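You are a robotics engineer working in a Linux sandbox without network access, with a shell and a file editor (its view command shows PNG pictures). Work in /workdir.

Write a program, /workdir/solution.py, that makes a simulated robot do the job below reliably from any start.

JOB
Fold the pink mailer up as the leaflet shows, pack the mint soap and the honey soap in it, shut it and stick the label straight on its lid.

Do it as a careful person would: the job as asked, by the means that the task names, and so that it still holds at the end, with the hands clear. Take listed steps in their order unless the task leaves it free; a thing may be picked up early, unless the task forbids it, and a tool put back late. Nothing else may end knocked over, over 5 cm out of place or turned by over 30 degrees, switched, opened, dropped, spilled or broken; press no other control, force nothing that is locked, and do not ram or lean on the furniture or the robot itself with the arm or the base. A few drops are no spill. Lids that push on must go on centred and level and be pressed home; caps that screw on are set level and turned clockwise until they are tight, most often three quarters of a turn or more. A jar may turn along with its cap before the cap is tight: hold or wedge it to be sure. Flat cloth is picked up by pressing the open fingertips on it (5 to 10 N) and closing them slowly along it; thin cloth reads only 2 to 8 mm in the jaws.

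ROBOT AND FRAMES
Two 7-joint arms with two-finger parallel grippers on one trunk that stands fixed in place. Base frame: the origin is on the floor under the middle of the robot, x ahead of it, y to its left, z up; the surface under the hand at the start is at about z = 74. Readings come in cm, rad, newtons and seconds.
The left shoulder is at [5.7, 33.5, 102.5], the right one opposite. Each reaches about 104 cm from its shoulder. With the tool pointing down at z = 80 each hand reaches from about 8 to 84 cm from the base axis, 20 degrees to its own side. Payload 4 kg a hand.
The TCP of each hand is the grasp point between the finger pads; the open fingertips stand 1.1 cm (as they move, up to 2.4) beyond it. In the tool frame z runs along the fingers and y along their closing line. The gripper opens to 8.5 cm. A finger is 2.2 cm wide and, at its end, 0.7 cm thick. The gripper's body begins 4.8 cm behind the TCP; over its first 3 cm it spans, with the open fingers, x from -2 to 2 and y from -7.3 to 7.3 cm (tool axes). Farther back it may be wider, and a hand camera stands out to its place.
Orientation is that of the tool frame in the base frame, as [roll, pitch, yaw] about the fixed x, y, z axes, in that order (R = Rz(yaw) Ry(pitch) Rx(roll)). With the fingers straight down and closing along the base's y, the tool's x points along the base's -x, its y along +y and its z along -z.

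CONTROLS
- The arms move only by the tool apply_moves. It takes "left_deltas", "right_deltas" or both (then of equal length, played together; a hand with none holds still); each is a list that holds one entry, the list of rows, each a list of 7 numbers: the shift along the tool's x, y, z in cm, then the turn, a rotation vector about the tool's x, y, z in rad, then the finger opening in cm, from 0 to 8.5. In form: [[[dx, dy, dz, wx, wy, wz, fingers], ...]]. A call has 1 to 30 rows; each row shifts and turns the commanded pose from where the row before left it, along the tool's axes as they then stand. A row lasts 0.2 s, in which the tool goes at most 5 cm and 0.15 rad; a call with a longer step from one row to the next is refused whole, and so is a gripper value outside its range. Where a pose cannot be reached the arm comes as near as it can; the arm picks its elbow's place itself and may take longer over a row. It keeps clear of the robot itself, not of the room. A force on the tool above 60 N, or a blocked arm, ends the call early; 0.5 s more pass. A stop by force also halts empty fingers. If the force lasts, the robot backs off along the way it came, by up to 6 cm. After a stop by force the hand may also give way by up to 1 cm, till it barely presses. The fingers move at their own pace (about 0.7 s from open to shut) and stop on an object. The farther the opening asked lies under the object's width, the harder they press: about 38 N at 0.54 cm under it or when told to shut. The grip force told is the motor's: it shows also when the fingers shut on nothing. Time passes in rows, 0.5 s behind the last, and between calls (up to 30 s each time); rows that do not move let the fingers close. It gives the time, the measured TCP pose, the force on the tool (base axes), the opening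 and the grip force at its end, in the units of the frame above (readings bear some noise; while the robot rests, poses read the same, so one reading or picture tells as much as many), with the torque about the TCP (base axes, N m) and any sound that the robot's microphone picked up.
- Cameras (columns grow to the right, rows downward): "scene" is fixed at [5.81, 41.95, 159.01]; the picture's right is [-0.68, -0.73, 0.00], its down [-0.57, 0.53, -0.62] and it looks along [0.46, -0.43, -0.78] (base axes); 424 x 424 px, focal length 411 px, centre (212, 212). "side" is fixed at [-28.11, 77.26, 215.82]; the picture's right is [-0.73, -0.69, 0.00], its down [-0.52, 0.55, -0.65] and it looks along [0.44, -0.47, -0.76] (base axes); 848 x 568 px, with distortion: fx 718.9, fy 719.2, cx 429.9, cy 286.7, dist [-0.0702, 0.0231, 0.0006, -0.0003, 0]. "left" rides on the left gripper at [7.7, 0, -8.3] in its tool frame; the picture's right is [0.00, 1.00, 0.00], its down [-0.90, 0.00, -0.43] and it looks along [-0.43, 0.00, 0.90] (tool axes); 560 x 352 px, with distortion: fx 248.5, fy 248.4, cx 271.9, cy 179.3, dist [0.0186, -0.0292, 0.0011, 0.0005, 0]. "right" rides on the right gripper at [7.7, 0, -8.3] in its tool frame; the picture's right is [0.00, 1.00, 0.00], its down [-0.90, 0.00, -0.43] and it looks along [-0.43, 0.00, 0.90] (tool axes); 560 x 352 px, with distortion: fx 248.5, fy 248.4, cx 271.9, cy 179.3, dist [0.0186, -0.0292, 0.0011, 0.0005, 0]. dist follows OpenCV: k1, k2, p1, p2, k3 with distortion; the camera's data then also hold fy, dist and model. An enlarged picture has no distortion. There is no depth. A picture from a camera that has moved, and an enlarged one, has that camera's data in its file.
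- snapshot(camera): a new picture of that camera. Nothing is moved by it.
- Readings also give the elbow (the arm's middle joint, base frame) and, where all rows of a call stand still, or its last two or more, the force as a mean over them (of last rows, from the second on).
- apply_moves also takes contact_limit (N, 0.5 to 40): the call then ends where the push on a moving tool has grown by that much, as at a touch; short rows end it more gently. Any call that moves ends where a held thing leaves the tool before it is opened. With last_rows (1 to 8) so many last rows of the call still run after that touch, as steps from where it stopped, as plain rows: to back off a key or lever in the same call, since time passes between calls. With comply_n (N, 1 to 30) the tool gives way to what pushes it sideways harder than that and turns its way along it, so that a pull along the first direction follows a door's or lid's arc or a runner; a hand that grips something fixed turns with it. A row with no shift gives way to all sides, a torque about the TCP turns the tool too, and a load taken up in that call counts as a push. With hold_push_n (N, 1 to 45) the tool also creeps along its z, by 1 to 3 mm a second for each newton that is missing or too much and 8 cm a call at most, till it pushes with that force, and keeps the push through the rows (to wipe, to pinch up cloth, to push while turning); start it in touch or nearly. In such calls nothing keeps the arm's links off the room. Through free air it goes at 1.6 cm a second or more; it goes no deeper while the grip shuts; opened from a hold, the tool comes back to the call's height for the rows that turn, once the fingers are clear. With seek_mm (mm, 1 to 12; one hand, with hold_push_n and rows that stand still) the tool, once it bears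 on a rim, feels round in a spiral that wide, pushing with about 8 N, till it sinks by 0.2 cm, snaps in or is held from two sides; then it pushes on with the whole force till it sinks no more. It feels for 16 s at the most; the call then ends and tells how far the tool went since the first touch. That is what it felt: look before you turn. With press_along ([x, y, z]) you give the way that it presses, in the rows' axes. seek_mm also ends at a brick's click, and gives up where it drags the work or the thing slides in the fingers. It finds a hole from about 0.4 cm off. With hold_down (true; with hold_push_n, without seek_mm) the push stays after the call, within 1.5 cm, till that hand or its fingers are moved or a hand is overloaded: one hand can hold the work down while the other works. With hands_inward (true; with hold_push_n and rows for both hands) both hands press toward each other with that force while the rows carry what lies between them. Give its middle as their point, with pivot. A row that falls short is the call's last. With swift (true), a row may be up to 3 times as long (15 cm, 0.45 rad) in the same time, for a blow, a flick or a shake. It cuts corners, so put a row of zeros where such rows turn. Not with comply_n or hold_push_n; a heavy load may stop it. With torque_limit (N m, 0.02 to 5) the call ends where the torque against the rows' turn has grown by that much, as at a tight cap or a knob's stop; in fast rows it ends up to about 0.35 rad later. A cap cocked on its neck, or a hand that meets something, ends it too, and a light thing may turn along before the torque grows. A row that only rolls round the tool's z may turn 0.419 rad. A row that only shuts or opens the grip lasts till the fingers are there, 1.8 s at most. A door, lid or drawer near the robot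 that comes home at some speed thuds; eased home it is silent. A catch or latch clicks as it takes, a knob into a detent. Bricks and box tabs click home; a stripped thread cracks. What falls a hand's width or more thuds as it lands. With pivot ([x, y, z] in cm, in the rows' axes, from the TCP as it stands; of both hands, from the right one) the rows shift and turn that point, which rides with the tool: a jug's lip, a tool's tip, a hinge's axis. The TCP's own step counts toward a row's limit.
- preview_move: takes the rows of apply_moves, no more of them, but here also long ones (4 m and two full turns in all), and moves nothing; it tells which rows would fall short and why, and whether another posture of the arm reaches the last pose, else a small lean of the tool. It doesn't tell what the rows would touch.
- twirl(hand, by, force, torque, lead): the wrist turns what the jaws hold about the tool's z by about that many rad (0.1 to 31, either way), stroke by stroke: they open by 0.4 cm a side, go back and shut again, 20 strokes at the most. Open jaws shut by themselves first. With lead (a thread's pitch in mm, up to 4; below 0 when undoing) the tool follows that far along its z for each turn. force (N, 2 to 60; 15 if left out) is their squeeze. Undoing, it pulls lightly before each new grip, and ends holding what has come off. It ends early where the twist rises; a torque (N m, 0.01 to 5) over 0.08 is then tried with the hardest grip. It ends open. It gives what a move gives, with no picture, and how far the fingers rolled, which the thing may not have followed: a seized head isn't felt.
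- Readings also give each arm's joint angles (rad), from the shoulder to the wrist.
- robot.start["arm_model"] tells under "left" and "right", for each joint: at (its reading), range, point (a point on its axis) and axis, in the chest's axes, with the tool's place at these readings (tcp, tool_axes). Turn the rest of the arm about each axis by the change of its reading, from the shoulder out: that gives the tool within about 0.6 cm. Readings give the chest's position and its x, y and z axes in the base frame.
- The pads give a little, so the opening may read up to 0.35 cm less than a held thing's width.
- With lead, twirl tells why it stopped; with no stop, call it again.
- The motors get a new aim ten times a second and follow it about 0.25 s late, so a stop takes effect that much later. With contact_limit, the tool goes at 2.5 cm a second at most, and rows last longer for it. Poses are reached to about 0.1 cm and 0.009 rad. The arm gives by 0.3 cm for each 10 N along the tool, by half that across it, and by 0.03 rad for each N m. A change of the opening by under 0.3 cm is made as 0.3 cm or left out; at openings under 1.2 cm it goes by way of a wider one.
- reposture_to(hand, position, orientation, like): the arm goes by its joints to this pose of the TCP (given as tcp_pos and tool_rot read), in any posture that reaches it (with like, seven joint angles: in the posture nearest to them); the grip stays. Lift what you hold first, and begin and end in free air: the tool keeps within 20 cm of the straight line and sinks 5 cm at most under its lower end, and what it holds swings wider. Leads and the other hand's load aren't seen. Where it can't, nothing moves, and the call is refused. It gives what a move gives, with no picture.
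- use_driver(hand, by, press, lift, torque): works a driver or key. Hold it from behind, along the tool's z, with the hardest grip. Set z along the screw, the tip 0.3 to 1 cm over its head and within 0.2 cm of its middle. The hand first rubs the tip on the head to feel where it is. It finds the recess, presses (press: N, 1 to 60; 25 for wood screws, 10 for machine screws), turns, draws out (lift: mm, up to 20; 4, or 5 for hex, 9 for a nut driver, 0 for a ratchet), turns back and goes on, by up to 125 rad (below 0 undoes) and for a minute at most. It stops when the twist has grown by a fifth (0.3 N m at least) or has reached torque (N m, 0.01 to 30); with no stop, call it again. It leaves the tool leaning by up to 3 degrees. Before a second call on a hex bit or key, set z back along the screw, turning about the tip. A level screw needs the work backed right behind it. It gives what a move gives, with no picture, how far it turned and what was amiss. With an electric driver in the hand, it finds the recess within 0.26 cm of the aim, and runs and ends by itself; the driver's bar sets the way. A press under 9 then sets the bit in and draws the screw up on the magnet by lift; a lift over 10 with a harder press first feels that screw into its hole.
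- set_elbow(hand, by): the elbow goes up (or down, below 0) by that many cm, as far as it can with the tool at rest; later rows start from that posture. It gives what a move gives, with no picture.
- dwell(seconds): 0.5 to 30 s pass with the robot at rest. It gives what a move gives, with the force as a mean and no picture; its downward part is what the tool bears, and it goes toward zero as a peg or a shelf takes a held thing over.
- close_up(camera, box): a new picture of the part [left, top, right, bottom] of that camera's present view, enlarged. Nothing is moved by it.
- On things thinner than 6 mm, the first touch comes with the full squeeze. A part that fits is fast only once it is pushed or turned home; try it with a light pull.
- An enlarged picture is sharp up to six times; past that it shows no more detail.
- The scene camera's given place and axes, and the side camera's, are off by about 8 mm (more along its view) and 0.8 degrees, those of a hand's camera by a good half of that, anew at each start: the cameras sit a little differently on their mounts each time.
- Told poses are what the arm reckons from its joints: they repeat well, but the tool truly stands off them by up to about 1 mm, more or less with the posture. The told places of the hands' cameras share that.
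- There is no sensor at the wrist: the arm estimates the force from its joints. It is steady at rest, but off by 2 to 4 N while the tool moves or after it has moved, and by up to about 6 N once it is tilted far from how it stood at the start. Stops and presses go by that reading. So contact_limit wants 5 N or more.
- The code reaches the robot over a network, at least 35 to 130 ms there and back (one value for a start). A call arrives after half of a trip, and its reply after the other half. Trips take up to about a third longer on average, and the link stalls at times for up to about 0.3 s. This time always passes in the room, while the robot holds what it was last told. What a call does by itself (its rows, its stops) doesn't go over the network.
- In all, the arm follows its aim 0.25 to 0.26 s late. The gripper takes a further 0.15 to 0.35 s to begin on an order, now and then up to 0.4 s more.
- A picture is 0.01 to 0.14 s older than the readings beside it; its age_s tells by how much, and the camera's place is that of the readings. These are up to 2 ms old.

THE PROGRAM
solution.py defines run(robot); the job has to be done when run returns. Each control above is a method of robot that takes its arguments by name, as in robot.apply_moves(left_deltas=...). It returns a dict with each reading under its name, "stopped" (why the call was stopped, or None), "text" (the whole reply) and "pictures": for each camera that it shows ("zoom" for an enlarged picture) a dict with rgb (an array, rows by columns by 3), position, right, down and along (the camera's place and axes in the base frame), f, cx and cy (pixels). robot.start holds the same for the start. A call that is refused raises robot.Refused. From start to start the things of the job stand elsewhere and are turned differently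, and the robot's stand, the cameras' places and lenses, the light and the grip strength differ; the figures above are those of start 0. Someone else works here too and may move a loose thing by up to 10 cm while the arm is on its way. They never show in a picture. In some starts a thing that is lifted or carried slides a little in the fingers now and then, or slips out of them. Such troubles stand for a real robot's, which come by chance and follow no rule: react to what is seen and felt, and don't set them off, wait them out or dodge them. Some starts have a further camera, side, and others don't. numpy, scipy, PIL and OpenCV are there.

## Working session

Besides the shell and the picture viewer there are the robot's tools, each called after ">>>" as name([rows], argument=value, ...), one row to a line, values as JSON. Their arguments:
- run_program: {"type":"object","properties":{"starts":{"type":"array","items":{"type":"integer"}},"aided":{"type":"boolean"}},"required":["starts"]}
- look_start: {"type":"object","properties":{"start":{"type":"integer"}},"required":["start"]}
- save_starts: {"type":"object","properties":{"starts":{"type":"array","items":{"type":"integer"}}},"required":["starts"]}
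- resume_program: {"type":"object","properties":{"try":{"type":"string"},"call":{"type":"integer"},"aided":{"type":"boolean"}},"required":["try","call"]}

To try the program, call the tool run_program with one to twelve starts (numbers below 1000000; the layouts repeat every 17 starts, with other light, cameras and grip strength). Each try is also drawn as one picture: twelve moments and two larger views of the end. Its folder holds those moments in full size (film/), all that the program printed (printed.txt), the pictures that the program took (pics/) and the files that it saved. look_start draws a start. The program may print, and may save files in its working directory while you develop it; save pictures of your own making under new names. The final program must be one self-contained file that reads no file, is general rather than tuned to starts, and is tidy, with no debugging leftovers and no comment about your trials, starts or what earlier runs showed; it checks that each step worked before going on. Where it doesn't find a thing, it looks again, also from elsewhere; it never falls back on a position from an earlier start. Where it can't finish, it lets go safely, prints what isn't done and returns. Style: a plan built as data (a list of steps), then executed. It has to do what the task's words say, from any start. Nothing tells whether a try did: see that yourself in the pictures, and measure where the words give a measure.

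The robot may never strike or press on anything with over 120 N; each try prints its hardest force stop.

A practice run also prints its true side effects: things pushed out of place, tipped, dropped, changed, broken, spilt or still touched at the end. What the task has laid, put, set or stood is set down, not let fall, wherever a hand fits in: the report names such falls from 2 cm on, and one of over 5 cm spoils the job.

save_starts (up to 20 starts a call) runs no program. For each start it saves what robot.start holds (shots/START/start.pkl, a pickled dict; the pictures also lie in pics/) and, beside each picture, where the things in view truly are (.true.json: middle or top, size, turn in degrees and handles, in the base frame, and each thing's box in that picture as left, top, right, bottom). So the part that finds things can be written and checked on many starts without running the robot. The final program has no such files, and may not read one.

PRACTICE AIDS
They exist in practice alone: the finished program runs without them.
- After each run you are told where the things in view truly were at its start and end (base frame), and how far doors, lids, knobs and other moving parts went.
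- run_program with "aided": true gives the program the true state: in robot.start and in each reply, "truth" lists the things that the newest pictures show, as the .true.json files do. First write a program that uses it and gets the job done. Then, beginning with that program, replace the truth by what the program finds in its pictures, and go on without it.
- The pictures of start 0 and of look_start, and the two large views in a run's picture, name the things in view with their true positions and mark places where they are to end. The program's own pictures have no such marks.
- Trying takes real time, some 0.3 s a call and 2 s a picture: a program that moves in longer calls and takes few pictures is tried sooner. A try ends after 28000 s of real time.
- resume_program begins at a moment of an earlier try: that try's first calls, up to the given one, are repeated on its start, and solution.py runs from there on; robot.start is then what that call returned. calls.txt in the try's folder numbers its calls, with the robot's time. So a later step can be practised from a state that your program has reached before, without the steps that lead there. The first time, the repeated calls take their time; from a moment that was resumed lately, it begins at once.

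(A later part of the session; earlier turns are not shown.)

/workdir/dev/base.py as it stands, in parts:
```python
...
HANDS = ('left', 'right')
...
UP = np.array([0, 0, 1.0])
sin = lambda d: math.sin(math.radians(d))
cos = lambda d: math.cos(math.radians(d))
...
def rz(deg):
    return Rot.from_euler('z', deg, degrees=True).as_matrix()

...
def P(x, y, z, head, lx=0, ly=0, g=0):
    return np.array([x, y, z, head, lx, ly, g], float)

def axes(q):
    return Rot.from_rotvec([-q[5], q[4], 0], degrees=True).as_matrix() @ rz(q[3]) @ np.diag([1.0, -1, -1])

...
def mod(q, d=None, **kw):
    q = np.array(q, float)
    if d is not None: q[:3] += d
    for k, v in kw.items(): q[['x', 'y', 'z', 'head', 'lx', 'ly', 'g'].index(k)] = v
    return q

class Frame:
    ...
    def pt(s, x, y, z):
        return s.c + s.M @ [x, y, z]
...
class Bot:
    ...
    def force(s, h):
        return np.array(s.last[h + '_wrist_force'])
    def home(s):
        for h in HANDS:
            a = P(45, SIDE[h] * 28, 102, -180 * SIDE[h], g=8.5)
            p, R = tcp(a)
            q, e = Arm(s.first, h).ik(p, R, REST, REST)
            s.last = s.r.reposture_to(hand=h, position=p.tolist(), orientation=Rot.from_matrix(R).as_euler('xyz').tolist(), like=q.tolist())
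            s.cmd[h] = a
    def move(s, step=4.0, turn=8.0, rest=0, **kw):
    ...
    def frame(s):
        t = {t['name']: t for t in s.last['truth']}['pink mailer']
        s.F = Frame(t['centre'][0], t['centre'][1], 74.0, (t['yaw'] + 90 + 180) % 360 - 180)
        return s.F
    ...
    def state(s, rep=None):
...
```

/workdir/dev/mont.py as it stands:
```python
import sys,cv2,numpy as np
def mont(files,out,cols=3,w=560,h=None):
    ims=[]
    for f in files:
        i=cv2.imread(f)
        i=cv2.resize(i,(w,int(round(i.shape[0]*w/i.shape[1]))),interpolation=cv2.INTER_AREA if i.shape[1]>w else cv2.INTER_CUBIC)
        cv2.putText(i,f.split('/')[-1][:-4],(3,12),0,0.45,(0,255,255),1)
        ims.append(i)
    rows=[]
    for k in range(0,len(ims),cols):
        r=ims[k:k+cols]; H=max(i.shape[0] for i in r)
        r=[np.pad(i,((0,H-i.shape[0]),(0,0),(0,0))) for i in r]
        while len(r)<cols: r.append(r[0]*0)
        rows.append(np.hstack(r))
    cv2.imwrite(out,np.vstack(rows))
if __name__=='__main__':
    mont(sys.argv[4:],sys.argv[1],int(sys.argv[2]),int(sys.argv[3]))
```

View /workdir/pics/m.png

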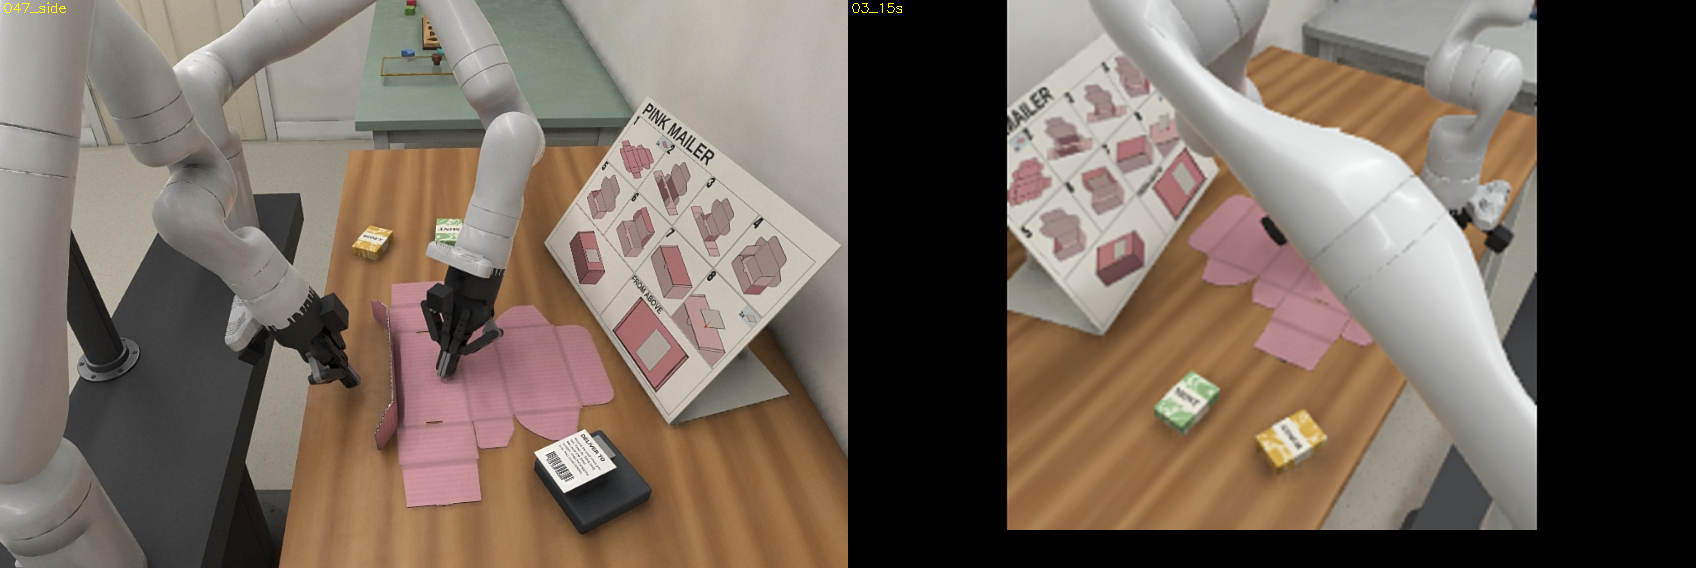

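```bash
cd /workdir
cat > dev/job.py <<'E'
from base import *
CARD = 0.16
HALF = [(-10.46, 0), (-10.46, 8.86), (-10.2, 11.0), (-8.85, 13.4), (-5.15, 13.4), (-5.0, 14.7), (-4.7, 14.7), (-4.4, 20.7), (4.4, 20.7), (4.7, 14.7), (5.0, 14.7), (5.15, 13.4),
        (8.85, 13.4), (10.2, 11.0), (10.5, 8.3), (11.2, 10.0), (12.5, 11.5), (14.7, 13.0), (17.9, 13.0), (19.7, 8.3), (20.06, 7.9), (23.1, 7.9), (24.6, 7.25), (25.25, 5.7)]
OUTLINE = np.array(HALF + [(x, -y) for x, y in HALF[:0:-1]])
NAME = {1: 'left', -1: 'right'}
wrap = lambda a: (a + 180) % 360 - 180

def tipped(q, dx=0, dy=0):
    """the pose whose fingertip corner at (dx, dy) in the tool's axes is where q has the middle of the tips"""
    return mod(q, -axes(q) @ [dx, dy, 0])

class Job:
    def __init__(s, robot):
        s.r = robot; s.b = Bot(robot); s.F = None
    def locate(s):
        b = s.b
        T = {t['name']: t for t in b.last.get('truth', [])}
        for cam in ('scene', 'side', 'left', 'right'):
            if 'pink mailer' in T: break
            b.last['truth'] = s.r.snapshot(camera=cam)['truth']; T = {t['name']: t for t in b.last['truth']}
        s.F = b.frame()
    def rep(s, tag, pic=None):
        b = s.b
        if pic: b.last['truth'] = s.r.snapshot(camera=pic)['truth']
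        print('%s t%.0f' % (tag, b.last['time']), *[h[0] + str((s.F.M.T @ b.force(h)).round(0).astype(int)) for h in HANDS], b.state())
    def at(s, side, x, y, z, head, lx=0, ly=0, g=0):
        return s.F(x, side * y, z, side * head, lx, side * ly, g)
    def go(s, side, way, other=None, **kw):
        ways = {NAME[side]: way}
        if other is not None: ways[NAME[-side]] = other
        return s.b.move(**ways, **kw)
    def cmd(s, side):
        return s.b.cmd[NAME[side]]
    def back_off(s, side, d):
        q = s.cmd(side)
        return mod(q, -axes(q)[:, 2] * d)
    def hover(s, side, q, height):
        a = s.cmd(side); z = s.F.c[2] + height
        s.go(side, [mod(a, z=max(a[2], z)), mod(q, z=max(q[2], z))])
    def hold(s, side, x, y, lx, ly, press, z=CARD, head=None):
        head = math.degrees(math.atan2(ly, lx)) - 180 if head is None else head
        head = (head + 220) % 360 - 220
        q = tipped(s.at(side, x, y, z, head, lx, ly), -1.1)
        return [mod(q, UP * 8), mod(q, UP * 0.4), mod(q, -UP * press)]
    def press(s, side, way):
        s.go(side, way[:-1]); s.go(side, way[-1], step=0.7)

    def slide(s, edge, y):
        b = s.b
        for attempt in range(6):
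            s.locate(); F = s.F
            goal = np.array([edge + 12.5, y])
            if abs(F.yaw) < 3 and np.abs(F.c[:2] - goal).max() < 1.0: return
            turn = -F.yaw / math.ceil(abs(F.yaw) / 62 + 1e-9)
            frames = []
            for t in np.linspace(0, 1, 9):
                yaw = F.yaw + turn * t
                pts = OUTLINE @ rz(yaw)[:2, :2].T
                want = np.array([max(edge - 1.5 - pts[:, 0].min(), goal[0] if abs(yaw) < 30 else 0), y - (pts[:, 1].min() + 20.8)])
                frames.append(Frame(*(F.c[:2] + (want - F.c[:2]) * min(1, t * 1.5)), F.c[2], yaw))
            u = frames[4].M[1, :2]
            ways = {}
            for side in (1, -1):
                p = next(p for p in (np.array([2.5, 0]) + side * u * r for r in np.arange(13, 5, -0.5)) if cv2.pointPolygonTest(OUTLINE.astype(np.float32), tuple(p), True) > 2.2)
                ways[NAME[side]] = [P(*f.pt(*p, CARD - 0.6), -150 * side + f.yaw - frames[4].yaw, 0, 0) for f in frames]
            b.move(**{h: [mod(w[0], UP * 10), mod(w[0], UP * 1.0)] for h, w in ways.items()})
            b.move(**{h: w[0] for h, w in ways.items()}, step=0.5)
            b.move(**ways, step=1.2)
            s.F = b.F = frames[-1]; s.rep('slid')
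            b.move(**{h: mod(w[-1], UP * 10) for h, w in ways.items()})

    def front(s, c=0.55):
        s.locate()
        def lead(x, z, lean=0):
            return tipped(s.at(-1, x, 2.4, z, -180, -lean, 0), -1.1)
        def arc(x0, r, a, lean=0):
            return lead(x0 - r * cos(a), r * sin(a), lean)
        way = s.hold(1, 8.2, -1.5, 15, 26, 1.7)
        s.go(1, way[:2], [lead(-11, 8), lead(-11, 0.5)])
        s.go(1, way[2], lead(-11, -0.2), step=0.7)
        s.go(-1, lead(-10.46 + c, -0.2), step=0.3); s.rep('in')
        s.go(-1, [arc(4.9, 15.36 - c, a) for a in (3, 6)], step=0.25); s.rep('6')
        s.go(-1, [arc(4.9, 15.36 - c, a) for a in (12, 18)], step=0.5); s.rep('18')
        s.go(-1, [arc(4.9, 15.36 - c, a) for a in (24, 30, 36, 42)], step=0.7); s.rep('42')
        s.go(-1, [arc(4.9, 17.5, 40), arc(4.9, 18, 20, 15), lead(-12.5, 1.8, 35)]); s.rep('off', 'side')
        s.go(-1, lead(-8.6, 1.7, 35), step=1.5); s.rep('under')
        s.press(1, [s.back_off(1, 7)] + s.hold(1, 2.5, -1, 15, 26, 0.9)[1:]); s.rep('base')
        s.go(-1, [arc(-4.91, 4.3, a, 30 if a < 120 else 20) for a in (35, 50, 65, 80, 95, 110, 125, 140)], step=1.5); s.rep('140')
        for t in (10, 20, 30, 30):
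            s.r.dwell(seconds=t)
            s.go(-1, [arc(-4.91, 4.3, a, 20) for a in (120, 100, 80, 60)], step=2); s.rep('rest')
            s.go(-1, [arc(-4.91, 4.3, a, 20) for a in (80, 100, 120, 140)], step=2)
        s.go(-1, [arc(-4.91, 4.3, a, 20) for a in (120, 100, 80, 60)] + [lead(-9, 12, 20)], step=2)
        s.go(1, s.back_off(1, 12))
E
cat > solution.py <<'E'
import sys; sys.path.insert(0,'/workdir/dev')
from job import *
def run(robot):
    j = Job(robot); b = j.b
    b.home()
    b.move(left=P(45, 10, 95, -180, g=0), right=P(45, -12, 90, 90, 0, -65, 8.5))
    b.move(left=P(45, 10, 95, -90, g=0)); robot.snapshot(camera='right')
    b.move(left=P(45, 10, 95, -90, g=5)); robot.snapshot(camera='right')
    b.move(left=P(45, 10, 95, -180, g=0)); robot.snapshot(camera='right')
    b.move(right=P(45, -20, 95, 150))
    j.slide(30, 3)
    j.front()
E
```

```text
(no output)
```

>>> run_program(starts=[1], aided=true)

```text
start 1: the program ran to its end; ended at 159 s after 44 calls; force stops 0; side effects: none; picture: runs/022_start1/film.png
truly, at the start (base frame, cm): pink mailer middle [44.2, 3.5, 74.1], turned -73.0 degrees; mint soap middle [58.9, 30.0, 75.0], turned 132.0 degrees; pink mailer inside top [44.6, 3.6, 74.2], turned -73.0 degrees; honey soap middle [47.2, 33.5, 75.0], turned 43.0 degrees; label middle [59.0, -26.0, 81.5], turned -76.0 degrees; pink mailer right wall top middle [48.6, -10.8, 74.1], turned to -0.0 degrees (shut 90.0, open 0.0); pink mailer right inner wall middle [49.5, -13.6, 74.1], turned to -0.0 degrees (shut 90.0, open 0.0); pink mailer right back ear middle [54.6, -4.7, 74.1], turned to 0.0 degrees (shut 90.0, open 0.0); pink mailer right outer wall middle [47.7, -7.9, 74.1], turned to -0.0 degrees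 (shut 90.0, open 0.0); pink mailer right lid wing middle [62.0, -1.8, 74.1], turned to 0.0 degrees (shut 90.0, open 0.0); pink mailer right front ear middle [40.3, -9.2, 74.1], turned to -0.0 degrees (shut 90.0, open 0.0); label stand middle [62.3, -25.1, 77.7], turned -76.0 degrees; pink mailer left lid wing middle [55.8, 17.9, 74.1], turned to 0.0 degrees (shut 90.0, open 0.0); pink mailer left back ear middle [48.1, 16.2, 74.1], turned to 0.0 degrees (shut 90.0, open 0.0); pink mailer left inner wall middle [38.9, 20.6, 74.1], turned to -0.0 degrees (shut 90.0, open 0.0); pink mailer back wall middle [51.6, 5.8, 74.1], turned to -0.0 degrees (shut 90.0, open 0.0)
truly, at the end (base frame, cm): pink mailer middle [42.8, 2.8, 75.1], turned -88.0 degrees; mint soap middle [58.9, 30.0, 75.0], turned 132.0 degrees; pink mailer inside top [43.2, 2.8, 75.1], turned -88.0 degrees; honey soap middle [47.2, 33.5, 75.0], turned 43.0 degrees; label middle [59.0, -26.0, 81.5], turned -76.0 degrees; pink mailer front wall middle [38.3, 2.7, 78.9], turned to 84.2 degrees (shut 90.0, open 0.0); pink mailer back wall middle [50.4, 3.1, 74.1], turned to 11.9 degrees (shut 90.0, open 0.0); pink mailer left back ear middle [49.8, 14.0, 74.1], turned to 0.2 degrees (shut 90.0, open 0.0); pink mailer right front ear middle [38.6, -8.3, 78.7], turned to -0.9 degrees (shut 90.0, open 0.0); pink mailer left front ear middle [37.9, 13.6, 78.7], turned to -0.9 degrees (shut 90.0, open 0.0); pink mailer left outer wall middle [42.4, 14.7, 75.1], turned to 0.2 degrees (shut 90.0, open 0.0); pink mailer lid middle [58.0, 3.3, 74.1], turned to 0.1 degrees (shut 90.0, open 0.0); pink mailer left wall top middle [42.3, 17.7, 75.1], turned to 0.3 degrees (shut 90.0, open 0.0); pink mailer left lid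 wing middle [57.7, 13.6, 74.1], turned to 0.1 degrees (shut 90.0, open 0.0); pink mailer left inner wall middle [42.2, 20.7, 75.1], turned to -0.0 degrees (shut 90.0, open 0.0); pink mailer right outer wall middle [43.2, -9.1, 75.1], turned to 0.2 degrees (shut 90.0, open 0.0)
truly, parts that move: pink mailer right wall top turns from 90 (shut) to 0 (open) degrees: -0 at the start, -0 to 0.3 on the way, 0.2 at the end; pink mailer right inner wall turns from 90 (shut) to 0 (open) degrees: -0 at the start, -0 to -0 on the way, -0 at the end; pink mailer right back ear turns from 90 (shut) to 0 (open) degrees: 0 at the start, 0 to 0.3 on the way, 0.3 at the end; pink mailer right outer wall turns from 90 (shut) to 0 (open) degrees: -0 at the start, -0 to 0.4 on the way, 0.2 at the end; pink mailer right lid wing turns from 90 (shut) to 0 (open) degrees: 0 at the start, 0 to 0.1 on the way, 0.1 at the end; pink mailer right front ear turns from 90 (shut) to 0 (open) degrees: -0 at the start, -7.3 to -0 on the way, -0.9 at the end; pink mailer left lid wing turns from 90 (shut) to 0 (open) degrees: 0 at the start, 0 to 0.1 on the way, 0.1 at the end; pink mailer left back ear turns from 90 (shut) to 0 (open) degrees: 0 at the start, 0 to 0.2 on the way, 0.2 at the end
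slid t24 l[-8  4 14] r[4 1 8] | box [0.3 0.  0.1] 3/0
slid t30 l[-6  4 15] r[5 1 8] | box [0.2 0.1 0.1] 2/0
in t36 l[-5  6 29] r[-9  1  5] | box [0.  0.  0.1] 0/0
6 t38 l[-4  5 30] r[-7 -1 -2] | bw 5 fw 1 box [ 0.1 -0.   0.5] 0/5
18 t40 l[-3  5 30] r[-7 -1 -1] | bw 14 fw 9 box [ 0.3 -0.   1.3] 0/14
42 t43 l[-3  5 30] r[-8 -2  5] | bw 36 fw 16 box [ 1.  -0.   2.9] 0/35
off t46 l[-4  5 30] r[ 4  2 -2] | bw 8 fw 1 box [ 0.1 -0.   0.7] 0/8
under t47 l[-4  5 30] r[2 3 0] | bw 13 fw 1 box [ 0.2 -0.   1.2] 0/13
base t50 l[-2  1 19] r[1 3 1] | bw 12 fw 34 box [-0.1 -0.1  0.1] 0/0
140 t52 l[-1  1 19] r[-3  1  2] | bw 12 fw 141 lfe -4 rfe -4 box [-0.1 -0.1  0.1] 0/0
rest t64 l[-1  1 19] r[ 2 -1 -1] | bw 12 fw 84 box [-0.1 -0.1  0.1] 0/0
rest t87 l[ 0  1 19] r[ 2  2 -1] | bw 12 fw 84 box [-0.1 -0.2  0.1] 0/0
rest t121 l[ 0  0 19] r[4 0 0] | bw 12 fw 84 box [-0.  -0.2  0.1] 0/0
rest t154 l[ 0  0 18] r[3 1 0] | bw 12 fw 84 lfe -1 rfe -1 box [-0.  -0.2  0.1] 0/0
```

```bash
cd /workdir && ls runs | tail -5 && cat solution.py
```

```text
020_start6
021_start1
021_start16
021_start23
022_start1
import sys; sys.path.insert(0,'/workdir/dev')
from job import *
def run(robot):
    j = Job(robot); b = j.b
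    b.home()
    b.move(left=P(45, 10, 95, -180, g=0), right=P(45, -12, 90, 90, 0, -65, 8.5))
    b.move(left=P(45, 10, 95, -90, g=0)); robot.snapshot(camera='right')
    b.move(left=P(45, 10, 95, -90, g=5)); robot.snapshot(camera='right')
    b.move(left=P(45, 10, 95, -180, g=0)); robot.snapshot(camera='right')
    b.move(right=P(45, -20, 95, 150))
    j.slide(30, 3)
    j.front()
```

```bash
cd /workdir && cat dev/base.py && cat dev/job.py
```

```text
import math, time
from collections import namedtuple
import numpy as np
import cv2
from scipy.spatial.transform import Rotation as Rot
np.set_printoptions(precision=2, suppress=True, linewidth=200)
HANDS = ('left', 'right')
SIDE = {'left': 1, 'right': -1}
UP = np.array([0, 0, 1.0])
sin = lambda d: math.sin(math.radians(d))
cos = lambda d: math.cos(math.radians(d))

def unit(v):
    v = np.asarray(v, float)
    return v / np.linalg.norm(v)

def rz(deg):
    return Rot.from_euler('z', deg, degrees=True).as_matrix()

def tip_len(g):
    return 1.08 + math.sqrt(5.75 ** 2 - (g / 2 - 0.55) ** 2) - 4.4

# a pose is [x, y, z of the fingertips, heading, lean x, lean y, opening]; the wrist leans toward (lean x, lean y) by its length in degrees
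def P(x, y, z, head, lx=0, ly=0, g=0):
    return np.array([x, y, z, head, lx, ly, g], float)

def axes(q):
    return Rot.from_rotvec([-q[5], q[4], 0], degrees=True).as_matrix() @ rz(q[3]) @ np.diag([1.0, -1, -1])

def tcp(q):
    R = axes(q)
    return q[:3] - R[:, 2] * tip_len(q[6]), R

def from_tcp(p, R, g, near):
    up = -R[:, 2]
    a = math.degrees(math.atan2(np.hypot(up[0], up[1]), up[2]))
    l = a * up[:2] / max(np.hypot(up[0], up[1]), 1e-9)
    X = Rot.from_rotvec([-l[1], l[0], 0], degrees=True).as_matrix().T @ R
    hd = math.degrees(math.atan2(X[1, 0], X[0, 0]))
    hd = near + (hd - near + 180) % 360 - 180
    return np.r_[p + R[:, 2] * tip_len(g), hd, l, g]

def mod(q, d=None, **kw):
    q = np.array(q, float)
    if d is not None: q[:3] += d
    for k, v in kw.items(): q[['x', 'y', 'z', 'head', 'lx', 'ly', 'g'].index(k)] = v
    return q

class Frame:
    def __init__(s, x, y, z, yaw):
        s.c = np.array([x, y, z], float); s.yaw = yaw; s.M = rz(yaw)
    def pt(s, x, y, z):
        return s.c + s.M @ [x, y, z]
    def __call__(s, x, y, z, head, lx=0, ly=0, g=0):
        return np.r_[s.pt(x, y, z), head + s.yaw, s.M[:2, :2] @ [lx, ly], g]
    def loc(s, p):
        return s.M.T @ (p - s.c)

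class Arm:
    def __init__(s, start, h):
        m = start['arm_model'][h]
        s.at = np.array(m['at']); s.rng = np.array(m['range'])
        s.pt = np.array(m['point']) + start['chest position']; s.ax = np.array([unit(a) for a in m['axis']])
        s.tcp = np.array(m['tcp']) + start['chest position']; s.R = np.array(m['tool_axes']).T
    def fk(s, q):
        R, t = np.eye(3), np.zeros(3)
        P, A = [], []
        turns = Rot.from_rotvec(s.ax * (np.asarray(q) - s.at)[:, None]).as_matrix()
        for p, a, Q in zip(s.pt, s.ax, turns):
            P.append(R @ p + t); A.append(R @ a)
            t = t + R @ (p - Q @ p); R = R @ Q
        return R @ s.tcp + t, R @ s.R, np.array(P), np.array(A)
    def ik(s, p, R, q, rest=None, iters=60):
        q = np.array(q, float)
        for i in range(iters):
            x, X, P, A = s.fk(q)
            e = np.r_[(p - x) / 30, Rot.from_matrix(R @ X.T).as_rotvec()]
            J = np.vstack([np.cross(A, x - P).T / 30, A.T])
            Ji = J.T @ np.linalg.inv(J @ J.T + 1e-3 * np.eye(6))
            d = Ji @ e
            if rest is not None and i < iters - 8:
                d += (np.eye(7) - Ji @ J) @ (0.2 * (rest - q) * np.array([1, 1, 1, 0, .3, .3, 0]))
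            q = np.clip(q + d * min(1, 0.4 / (np.abs(d).max() + 1e-9)), s.rng[:, 0] + 0.03, s.rng[:, 1] - 0.03)
            if np.abs(d).max() < 1e-4: break
        x, X, P, A = s.fk(q)
        return q, np.linalg.norm(p - x) + 30 * np.linalg.norm(Rot.from_matrix(R @ X.T).as_rotvec())

REST = np.array([-0.2, 0.55, -0.8, 1.45, 0.4, 1.3, 2.45])

class Bot:
    def __init__(s, robot):
        s.r = robot
        s.last = robot.start
        s.t0 = time.time()
        s.cmd = {}
        s.quiet = True
        s.F = Frame(0, 0, 0, 0)
        s.first = robot.start
        if 'arm_model' not in robot.start:
            import pickle; s.first = pickle.load(open('/workdir/shots/8/start.pkl', 'rb'))
        for h in HANDS:
            s.sync(h)
    def now(s, h):
        """heading is kept within the wrist's range: about -45 +- 180 (left), 45 +- 180 (right)"""
        g = s.last[h + '_grip_width']
        return from_tcp(np.array(s.last[h + '_tcp_pos'], float), Rot.from_euler('xyz', s.last[h + '_tool_rot']).as_matrix(), 0.0 if g < 0.2 else min(8.5, g), s.cmd[h][3] if h in s.cmd else -45 * SIDE[h])
    def sync(s, h):
        s.cmd[h] = s.now(h)
    def force(s, h):
        return np.array(s.last[h + '_wrist_force'])
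    def home(s):
        for h in HANDS:
            a = P(45, SIDE[h] * 28, 102, -180 * SIDE[h], g=8.5)
            p, R = tcp(a)
            q, e = Arm(s.first, h).ik(p, R, REST, REST)
            s.last = s.r.reposture_to(hand=h, position=p.tolist(), orientation=Rot.from_matrix(R).as_euler('xyz').tolist(), like=q.tolist())
            s.cmd[h] = a
    def move(s, step=4.0, turn=8.0, rest=0, **kw):
        ways = {h: np.atleast_2d(kw.pop(h)) for h in HANDS if h in kw}
        m = max(len(w) for w in ways.values())
        seq = {h: [s.cmd[h]] for h in ways}
        for k in range(m):
            leg = {h: (seq[h][-1], way[min(k, len(way) - 1)]) for h, way in ways.items()}
            n = 1
            for a, c in leg.values():
                ang = abs(c[3] - a[3]) + np.linalg.norm(c[4:6] - a[4:6])
                if np.linalg.norm(c[4:6] - a[4:6]) > 1: ang = max(ang * 0.75, math.degrees(Rot.from_matrix(axes(a).T @ axes(c)).magnitude()))
                n = max(n, math.ceil(max(np.linalg.norm(c[:3] - a[:3]) / step, ang / turn) - 1e-6))
            while True:
                new = {h: [a + (c - a) * i / n for i in range(n + 1)] for h, (a, c) in leg.items()}
                if all(Rot.from_matrix(axes(u).T @ axes(v)).magnitude() < 0.148 for w in new.values() for u, v in zip(w, w[1:])): break
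                n += 1
            for h in new: seq[h] += new[h][1:]
        seq = {h: v + [v[-1]] * rest for h, v in seq.items()}
        total = len(next(iter(seq.values()))) - 1
        for i in range(0, total, 30):
            args = {}
            for h, v in seq.items():
                part = [tcp(q) + (q[6],) for q in v[i:i + 31]]
                args[h + '_deltas'] = [[[float(x) for x in np.r_[a[1].T @ (c[0] - a[0]), Rot.from_matrix(a[1].T @ c[1]).as_rotvec(), c[2]]] for a, c in zip(part, part[1:])]]
            s.last = s.r.apply_moves(**args, **kw)
            for h, v in seq.items():
                s.cmd[h] = v[min(i + 30, total)]
            short = 'out of reach' in s.last['text']
            if s.last['stopped'] or short:
                for h, v in seq.items():
                    x = np.array(s.last[h + '_tcp_pos'])
                    best = None
                    for a, c in zip(v[i:i + 30], v[i + 1:i + 31]):
                        pa, d = tcp(a)[0], tcp(c)[0] - tcp(a)[0]
                        t = np.clip((x - pa) @ d / max(d @ d, 1e-9), 0, 1)
                        e = np.linalg.norm(pa + t * d - x)
                        if best is None or e < best[0]: best = e, a + t * (c - a)
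                    s.cmd[h] = best[1]
                if short or 'as much as was asked' not in s.last['stopped']:
                    for h in ways: s.say(h)
                    raise RuntimeError(s.last['text'][-600:] if short else s.last['stopped'])
                break
        if not s.quiet:
            for h in ways: s.say(h)
        return s.last['stopped']
    def by(s, h, d=None, step=4.0, rest=0, **kw):
        return s.move(**{h: mod(s.cmd[h], d, **kw)}, step=step, rest=rest)
    def touch(s, h, down=2.0, press=0.0, limit=5):
        s.move(**{h: mod(s.cmd[h], -UP * down)}, step=0.3, contact_limit=limit)
        z = s.now(h)[2]
        if press: s.by(h, -UP * press)
        return z
    def hold(s, h, q, press=0.8):
        s.move(**{h: [mod(q, UP * 6), mod(q, UP * 0.5)]})
        s.move(**{h: mod(q, -UP * press)}, step=0.6)
    def frame(s):
        t = {t['name']: t for t in s.last['truth']}['pink mailer']
        s.F = Frame(t['centre'][0], t['centre'][1], 74.0, (t['yaw'] + 90 + 180) % 360 - 180)
        return s.F
    def say(s, h):
        L = s.last
        extra = [l[:150] for l in L['text'].split('\n') if not l.startswith(('time', 'left_', 'right_', 'chest', 'left joints', 'right joints'))]
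        print('t%.1f' % L['time'], h[0], s.F.loc(s.now(h)[:3]), 'e', s.F.M.T @ (np.array(L[h + '_tcp_pos']) - tcp(s.cmd[h])[0]), 'F', (s.F.M.T @ s.force(h)).round(1), 'g', L[h + '_grip_width'], 'oF', (s.F.M.T @ s.force(HANDS[h == 'left'])).round(0), *['touch' if 'as much as was asked' in e else e for e in extra], s.state())
    def state(s, rep=None):
        T = {t['name']: t for t in (rep or s.last).get('truth', [])}
        out = []
        for n, t in sorted(T.items()):
            if 'now' in t and abs(t['now']) > 0.6:
                out.append('%s %.0f' % (''.join(w[0] for w in n.split()[2:]) + ('g' if 'wing' in n else ''), t['now']))
        if 'pink mailer' in T:
            t = T['pink mailer']
            out.append('box %s %.0f/%s' % (s.F.loc(np.array(t['centre'])).round(1), (t['yaw'] + 90 - s.F.yaw + 180) % 360 - 180, t['tilt']))
        return '| ' + ' '.join(out)
    def zoom(s, cam, point, half=20):
        if cam in HANDS:
            p, R = tcp(s.now(cam)); c = dict(s.first['pictures'][cam])
            c.update(position=p + R @ [7.7, 0, -8.3], right=R[:, 1], down=R @ [-0.903, 0, -0.43], along=R @ [-0.43, 0, 0.903])
        else: c = s.first['pictures'][cam]
        d = np.asarray(point, float) - c['position']
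        z = d @ c['along']
        u, v, w = c['cx'] + c['f'] * (d @ c['right']) / z, c['cy'] + c['f'] * (d @ c['down']) / z, c['f'] * half / z
        H, W = c['rgb'].shape[:2]
        hh = w * H / W
        r = s.r.close_up(camera=cam, box=[int(max(0, u - w)), int(max(0, v - hh)), int(min(W, u + w)), int(min(H, v + hh))])
        print('   pic', s.state(r))
        return r
    def ang(s, name):
        for t in s.last.get('truth', []):
            if t['name'] == 'pink mailer ' + name: return t['now']
from base import *
CARD = 0.16
HALF = [(-10.46, 0), (-10.46, 8.86), (-10.2, 11.0), (-8.85, 13.4), (-5.15, 13.4), (-5.0, 14.7), (-4.7, 14.7), (-4.4, 20.7), (4.4, 20.7), (4.7, 14.7), (5.0, 14.7), (5.15, 13.4),
        (8.85, 13.4), (10.2, 11.0), (10.5, 8.3), (11.2, 10.0), (12.5, 11.5), (14.7, 13.0), (17.9, 13.0), (19.7, 8.3), (20.06, 7.9), (23.1, 7.9), (24.6, 7.25), (25.25, 5.7)]
OUTLINE = np.array(HALF + [(x, -y) for x, y in HALF[:0:-1]])
NAME = {1: 'left', -1: 'right'}
wrap = lambda a: (a + 180) % 360 - 180

def tipped(q, dx=0, dy=0):
    """the pose whose fingertip corner at (dx, dy) in the tool's axes is where q has the middle of the tips"""
    return mod(q, -axes(q) @ [dx, dy, 0])

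class Job:
    def __init__(s, robot):
        s.r = robot; s.b = Bot(robot); s.F = None
    def locate(s):
        b = s.b
        T = {t['name']: t for t in b.last.get('truth', [])}
        for cam in ('scene', 'side', 'left', 'right'):
            if 'pink mailer' in T: break
            b.last['truth'] = s.r.snapshot(camera=cam)['truth']; T = {t['name']: t for t in b.last['truth']}
        s.F = b.frame()
    def rep(s, tag, pic=None):
        b = s.b
        if pic: b.last['truth'] = s.r.snapshot(camera=pic)['truth']
        print('%s t%.0f' % (tag, b.last['time']), *[h[0] + str((s.F.M.T @ b.force(h)).round(0).astype(int)) for h in HANDS], b.state())
    def at(s, side, x, y, z, head, lx=0, ly=0, g=0):
        return s.F(x, side * y, z, side * head, lx, side * ly, g)
    def go(s, side, way, other=None, **kw):
        ways = {NAME[side]: way}
        if other is not None: ways[NAME[-side]] = other
        return s.b.move(**ways, **kw)
    def cmd(s, side):
        return s.b.cmd[NAME[side]]
    def back_off(s, side, d):
        q = s.cmd(side)
        return mod(q, -axes(q)[:, 2] * d)
    def hover(s, side, q, height):
        a = s.cmd(side); z = s.F.c[2] + height
        s.go(side, [mod(a, z=max(a[2], z)), mod(q, z=max(q[2], z))])
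    def hold(s, side, x, y, lx, ly, press, z=CARD, head=None):
        head = math.degrees(math.atan2(ly, lx)) - 180 if head is None else head
        head = (head + 220) % 360 - 220
        q = tipped(s.at(side, x, y, z, head, lx, ly), -1.1)
        return [mod(q, UP * 8), mod(q, UP * 0.4), mod(q, -UP * press)]
    def press(s, side, way):
        s.go(side, way[:-1]); s.go(side, way[-1], step=0.7)

    def slide(s, edge, y):
        b = s.b
        for attempt in range(6):
            s.locate(); F = s.F
            goal = np.array([edge + 12.5, y])
            if abs(F.yaw) < 3 and np.abs(F.c[:2] - goal).max() < 1.0: return
            turn = -F.yaw / math.ceil(abs(F.yaw) / 62 + 1e-9)
            frames = []
            for t in np.linspace(0, 1, 9):
                yaw = F.yaw + turn * t
                pts = OUTLINE @ rz(yaw)[:2, :2].T
                want = np.array([max(edge - 1.5 - pts[:, 0].min(), goal[0] if abs(yaw) < 30 else 0), y - (pts[:, 1].min() + 20.8)])
                frames.append(Frame(*(F.c[:2] + (want - F.c[:2]) * min(1, t * 1.5)), F.c[2], yaw))
            u = frames[4].M[1, :2]
            ways = {}
            for side in (1, -1):
                p = next(p for p in (np.array([2.5, 0]) + side * u * r for r in np.arange(13, 5, -0.5)) if cv2.pointPolygonTest(OUTLINE.astype(np.float32), tuple(p), True) > 2.2)
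                ways[NAME[side]] = [P(*f.pt(*p, CARD - 0.6), -150 * side + f.yaw - frames[4].yaw, 0, 0) for f in frames]
            b.move(**{h: [mod(w[0], UP * 10), mod(w[0], UP * 1.0)] for h, w in ways.items()})
            b.move(**{h: w[0] for h, w in ways.items()}, step=0.5)
            b.move(**ways, step=1.2)
            s.F = b.F = frames[-1]; s.rep('slid')
            b.move(**{h: mod(w[-1], UP * 10) for h, w in ways.items()})

    def front(s, c=0.55):
        s.locate()
        def lead(x, z, lean=0):
            return tipped(s.at(-1, x, 2.4, z, -180, -lean, 0), -1.1)
        def arc(x0, r, a, lean=0):
            return lead(x0 - r * cos(a), r * sin(a), lean)
        way = s.hold(1, 8.2, -1.5, 15, 26, 1.7)
        s.go(1, way[:2], [lead(-11, 8), lead(-11, 0.5)])
        s.go(1, way[2], lead(-11, -0.2), step=0.7)
        s.go(-1, lead(-10.46 + c, -0.2), step=0.3); s.rep('in')
        s.go(-1, [arc(4.9, 15.36 - c, a) for a in (3, 6)], step=0.25); s.rep('6')
        s.go(-1, [arc(4.9, 15.36 - c, a) for a in (12, 18)], step=0.5); s.rep('18')
        s.go(-1, [arc(4.9, 15.36 - c, a) for a in (24, 30, 36, 42)], step=0.7); s.rep('42')
        s.go(-1, [arc(4.9, 17.5, 40), arc(4.9, 18, 20, 15), lead(-12.5, 1.8, 35)]); s.rep('off', 'side')
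        s.go(-1, lead(-8.6, 1.7, 35), step=1.5); s.rep('under')
        s.press(1, [s.back_off(1, 7)] + s.hold(1, 2.5, -1, 15, 26, 0.9)[1:]); s.rep('base')
        s.go(-1, [arc(-4.91, 4.3, a, 30 if a < 120 else 20) for a in (35, 50, 65, 80, 95, 110, 125, 140)], step=1.5); s.rep('140')
        for t in (10, 20, 30, 30):
            s.r.dwell(seconds=t)
            s.go(-1, [arc(-4.91, 4.3, a, 20) for a in (120, 100, 80, 60)], step=2); s.rep('rest')
            s.go(-1, [arc(-4.91, 4.3, a, 20) for a in (80, 100, 120, 140)], step=2)
        s.go(-1, [arc(-4.91, 4.3, a, 20) for a in (120, 100, 80, 60)] + [lead(-9, 12, 20)], step=2)
        s.go(1, s.back_off(1, 12))
```

```bash
cd /workdir && ls runs/022_start1 runs/022_start1/pics runs/022_start1/film pics && cat runs/022_start1/calls.txt | tail -20 && cat dev/show.sh && cat runs/022_start1/printed.txt
```

```text
pics:
all_scene.png
m.png
m2.png
rect_raw.png
top.png

runs/022_start1:
calls.txt
film
film.png
pics
printed.txt
solution.py

runs/022_start1/film:
00_0s.png
01_8s.png
02_15s.png
03_26s.png
04_33s.png
05_40s.png
06_46s.png
07_52s.png
08_63s.png
09_119s.png
10_153s.png
11_159s.png

runs/022_start1/pics:
000_left.json
000_left.png
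000_right.json
000_right.png
000_scene.json
000_scene.png
000_side.json
000_side.png
006_right.json
006_right.png
008_right.json
008_right.png
011_right.json
011_right.png
033_side.json
033_side.png
25 45.8 s apply_moves
26 45.9 s snapshot
27 47.0 s apply_moves
28 48.6 s apply_moves
29 49.5 s apply_moves
30 52.1 s apply_moves
31 62.7 s dwell
32 64.1 s apply_moves
33 65.5 s apply_moves
34 86.0 s dwell
35 87.4 s apply_moves
36 88.8 s apply_moves
37 119.3 s dwell
38 120.7 s apply_moves
39 122.0 s apply_moves
40 152.6 s dwell
41 154.0 s apply_moves
42 155.3 s apply_moves
43 157.8 s apply_moves
44 159.0 s apply_moves
#!/bin/bash
# show.sh [cols] [width] [run]
d=${3:-$(ls -d /workdir/runs/* | tail -1)}
python3 /workdir/dev/mont.py /workdir/pics/m.png ${1:-3} ${2:-450} $(ls $d/pics/*.png | grep -v '/000_')
slid t24 l[-8  4 14] r[4 1 8] | box [0.3 0.  0.1] 3/0
slid t30 l[-6  4 15] r[5 1 8] | box [0.2 0.1 0.1] 2/0
in t36 l[-5  6 29] r[-9  1  5] | box [0.  0.  0.1] 0/0
6 t38 l[-4  5 30] r[-7 -1 -2] | bw 5 fw 1 box [ 0.1 -0.   0.5] 0/5
18 t40 l[-3  5 30] r[-7 -1 -1] | bw 14 fw 9 box [ 0.3 -0.   1.3] 0/14
42 t43 l[-3  5 30] r[-8 -2  5] | bw 36 fw 16 box [ 1.  -0.   2.9] 0/35
off t46 l[-4  5 30] r[ 4  2 -2] | bw 8 fw 1 box [ 0.1 -0.   0.7] 0/8
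under t47 l[-4  5 30] r[2 3 0] | bw 13 fw 1 box [ 0.2 -0.   1.2] 0/13
base t50 l[-2  1 19] r[1 3 1] | bw 12 fw 34 box [-0.1 -0.1  0.1] 0/0
140 t52 l[-1  1 19] r[-3  1  2] | bw 12 fw 141 lfe -4 rfe -4 box [-0.1 -0.1  0.1] 0/0
rest t64 l[-1  1 19] r[ 2 -1 -1] | bw 12 fw 84 box [-0.1 -0.1  0.1] 0/0
rest t87 l[ 0  1 19] r[ 2  2 -1] | bw 12 fw 84 box [-0.1 -0.2  0.1] 0/0
rest t121 l[ 0  0 19] r[4 0 0] | bw 12 fw 84 box [-0.  -0.2  0.1] 0/0
rest t154 l[ 0  0 18] r[3 1 0] | bw 12 fw 84 lfe -1 rfe -1 box [-0.  -0.2  0.1] 0/0
```

View /workdir/start0/pics/000_scene.png

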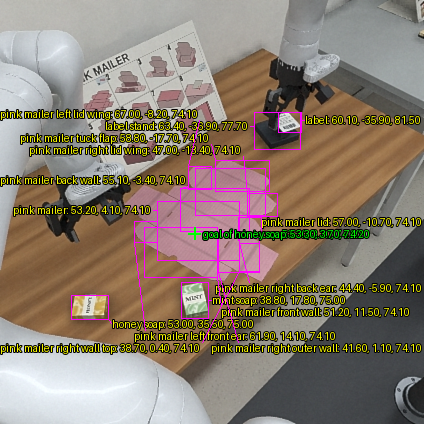

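```bash
cd /workdir && python3 dev/mont.py pics/m.png 2 560 runs/022_start1/pics/006_right.png runs/022_start1/pics/008_right.png runs/022_start1/pics/011_right.png runs/022_start1/film/11_159s.png
```

```text
(no output)
```

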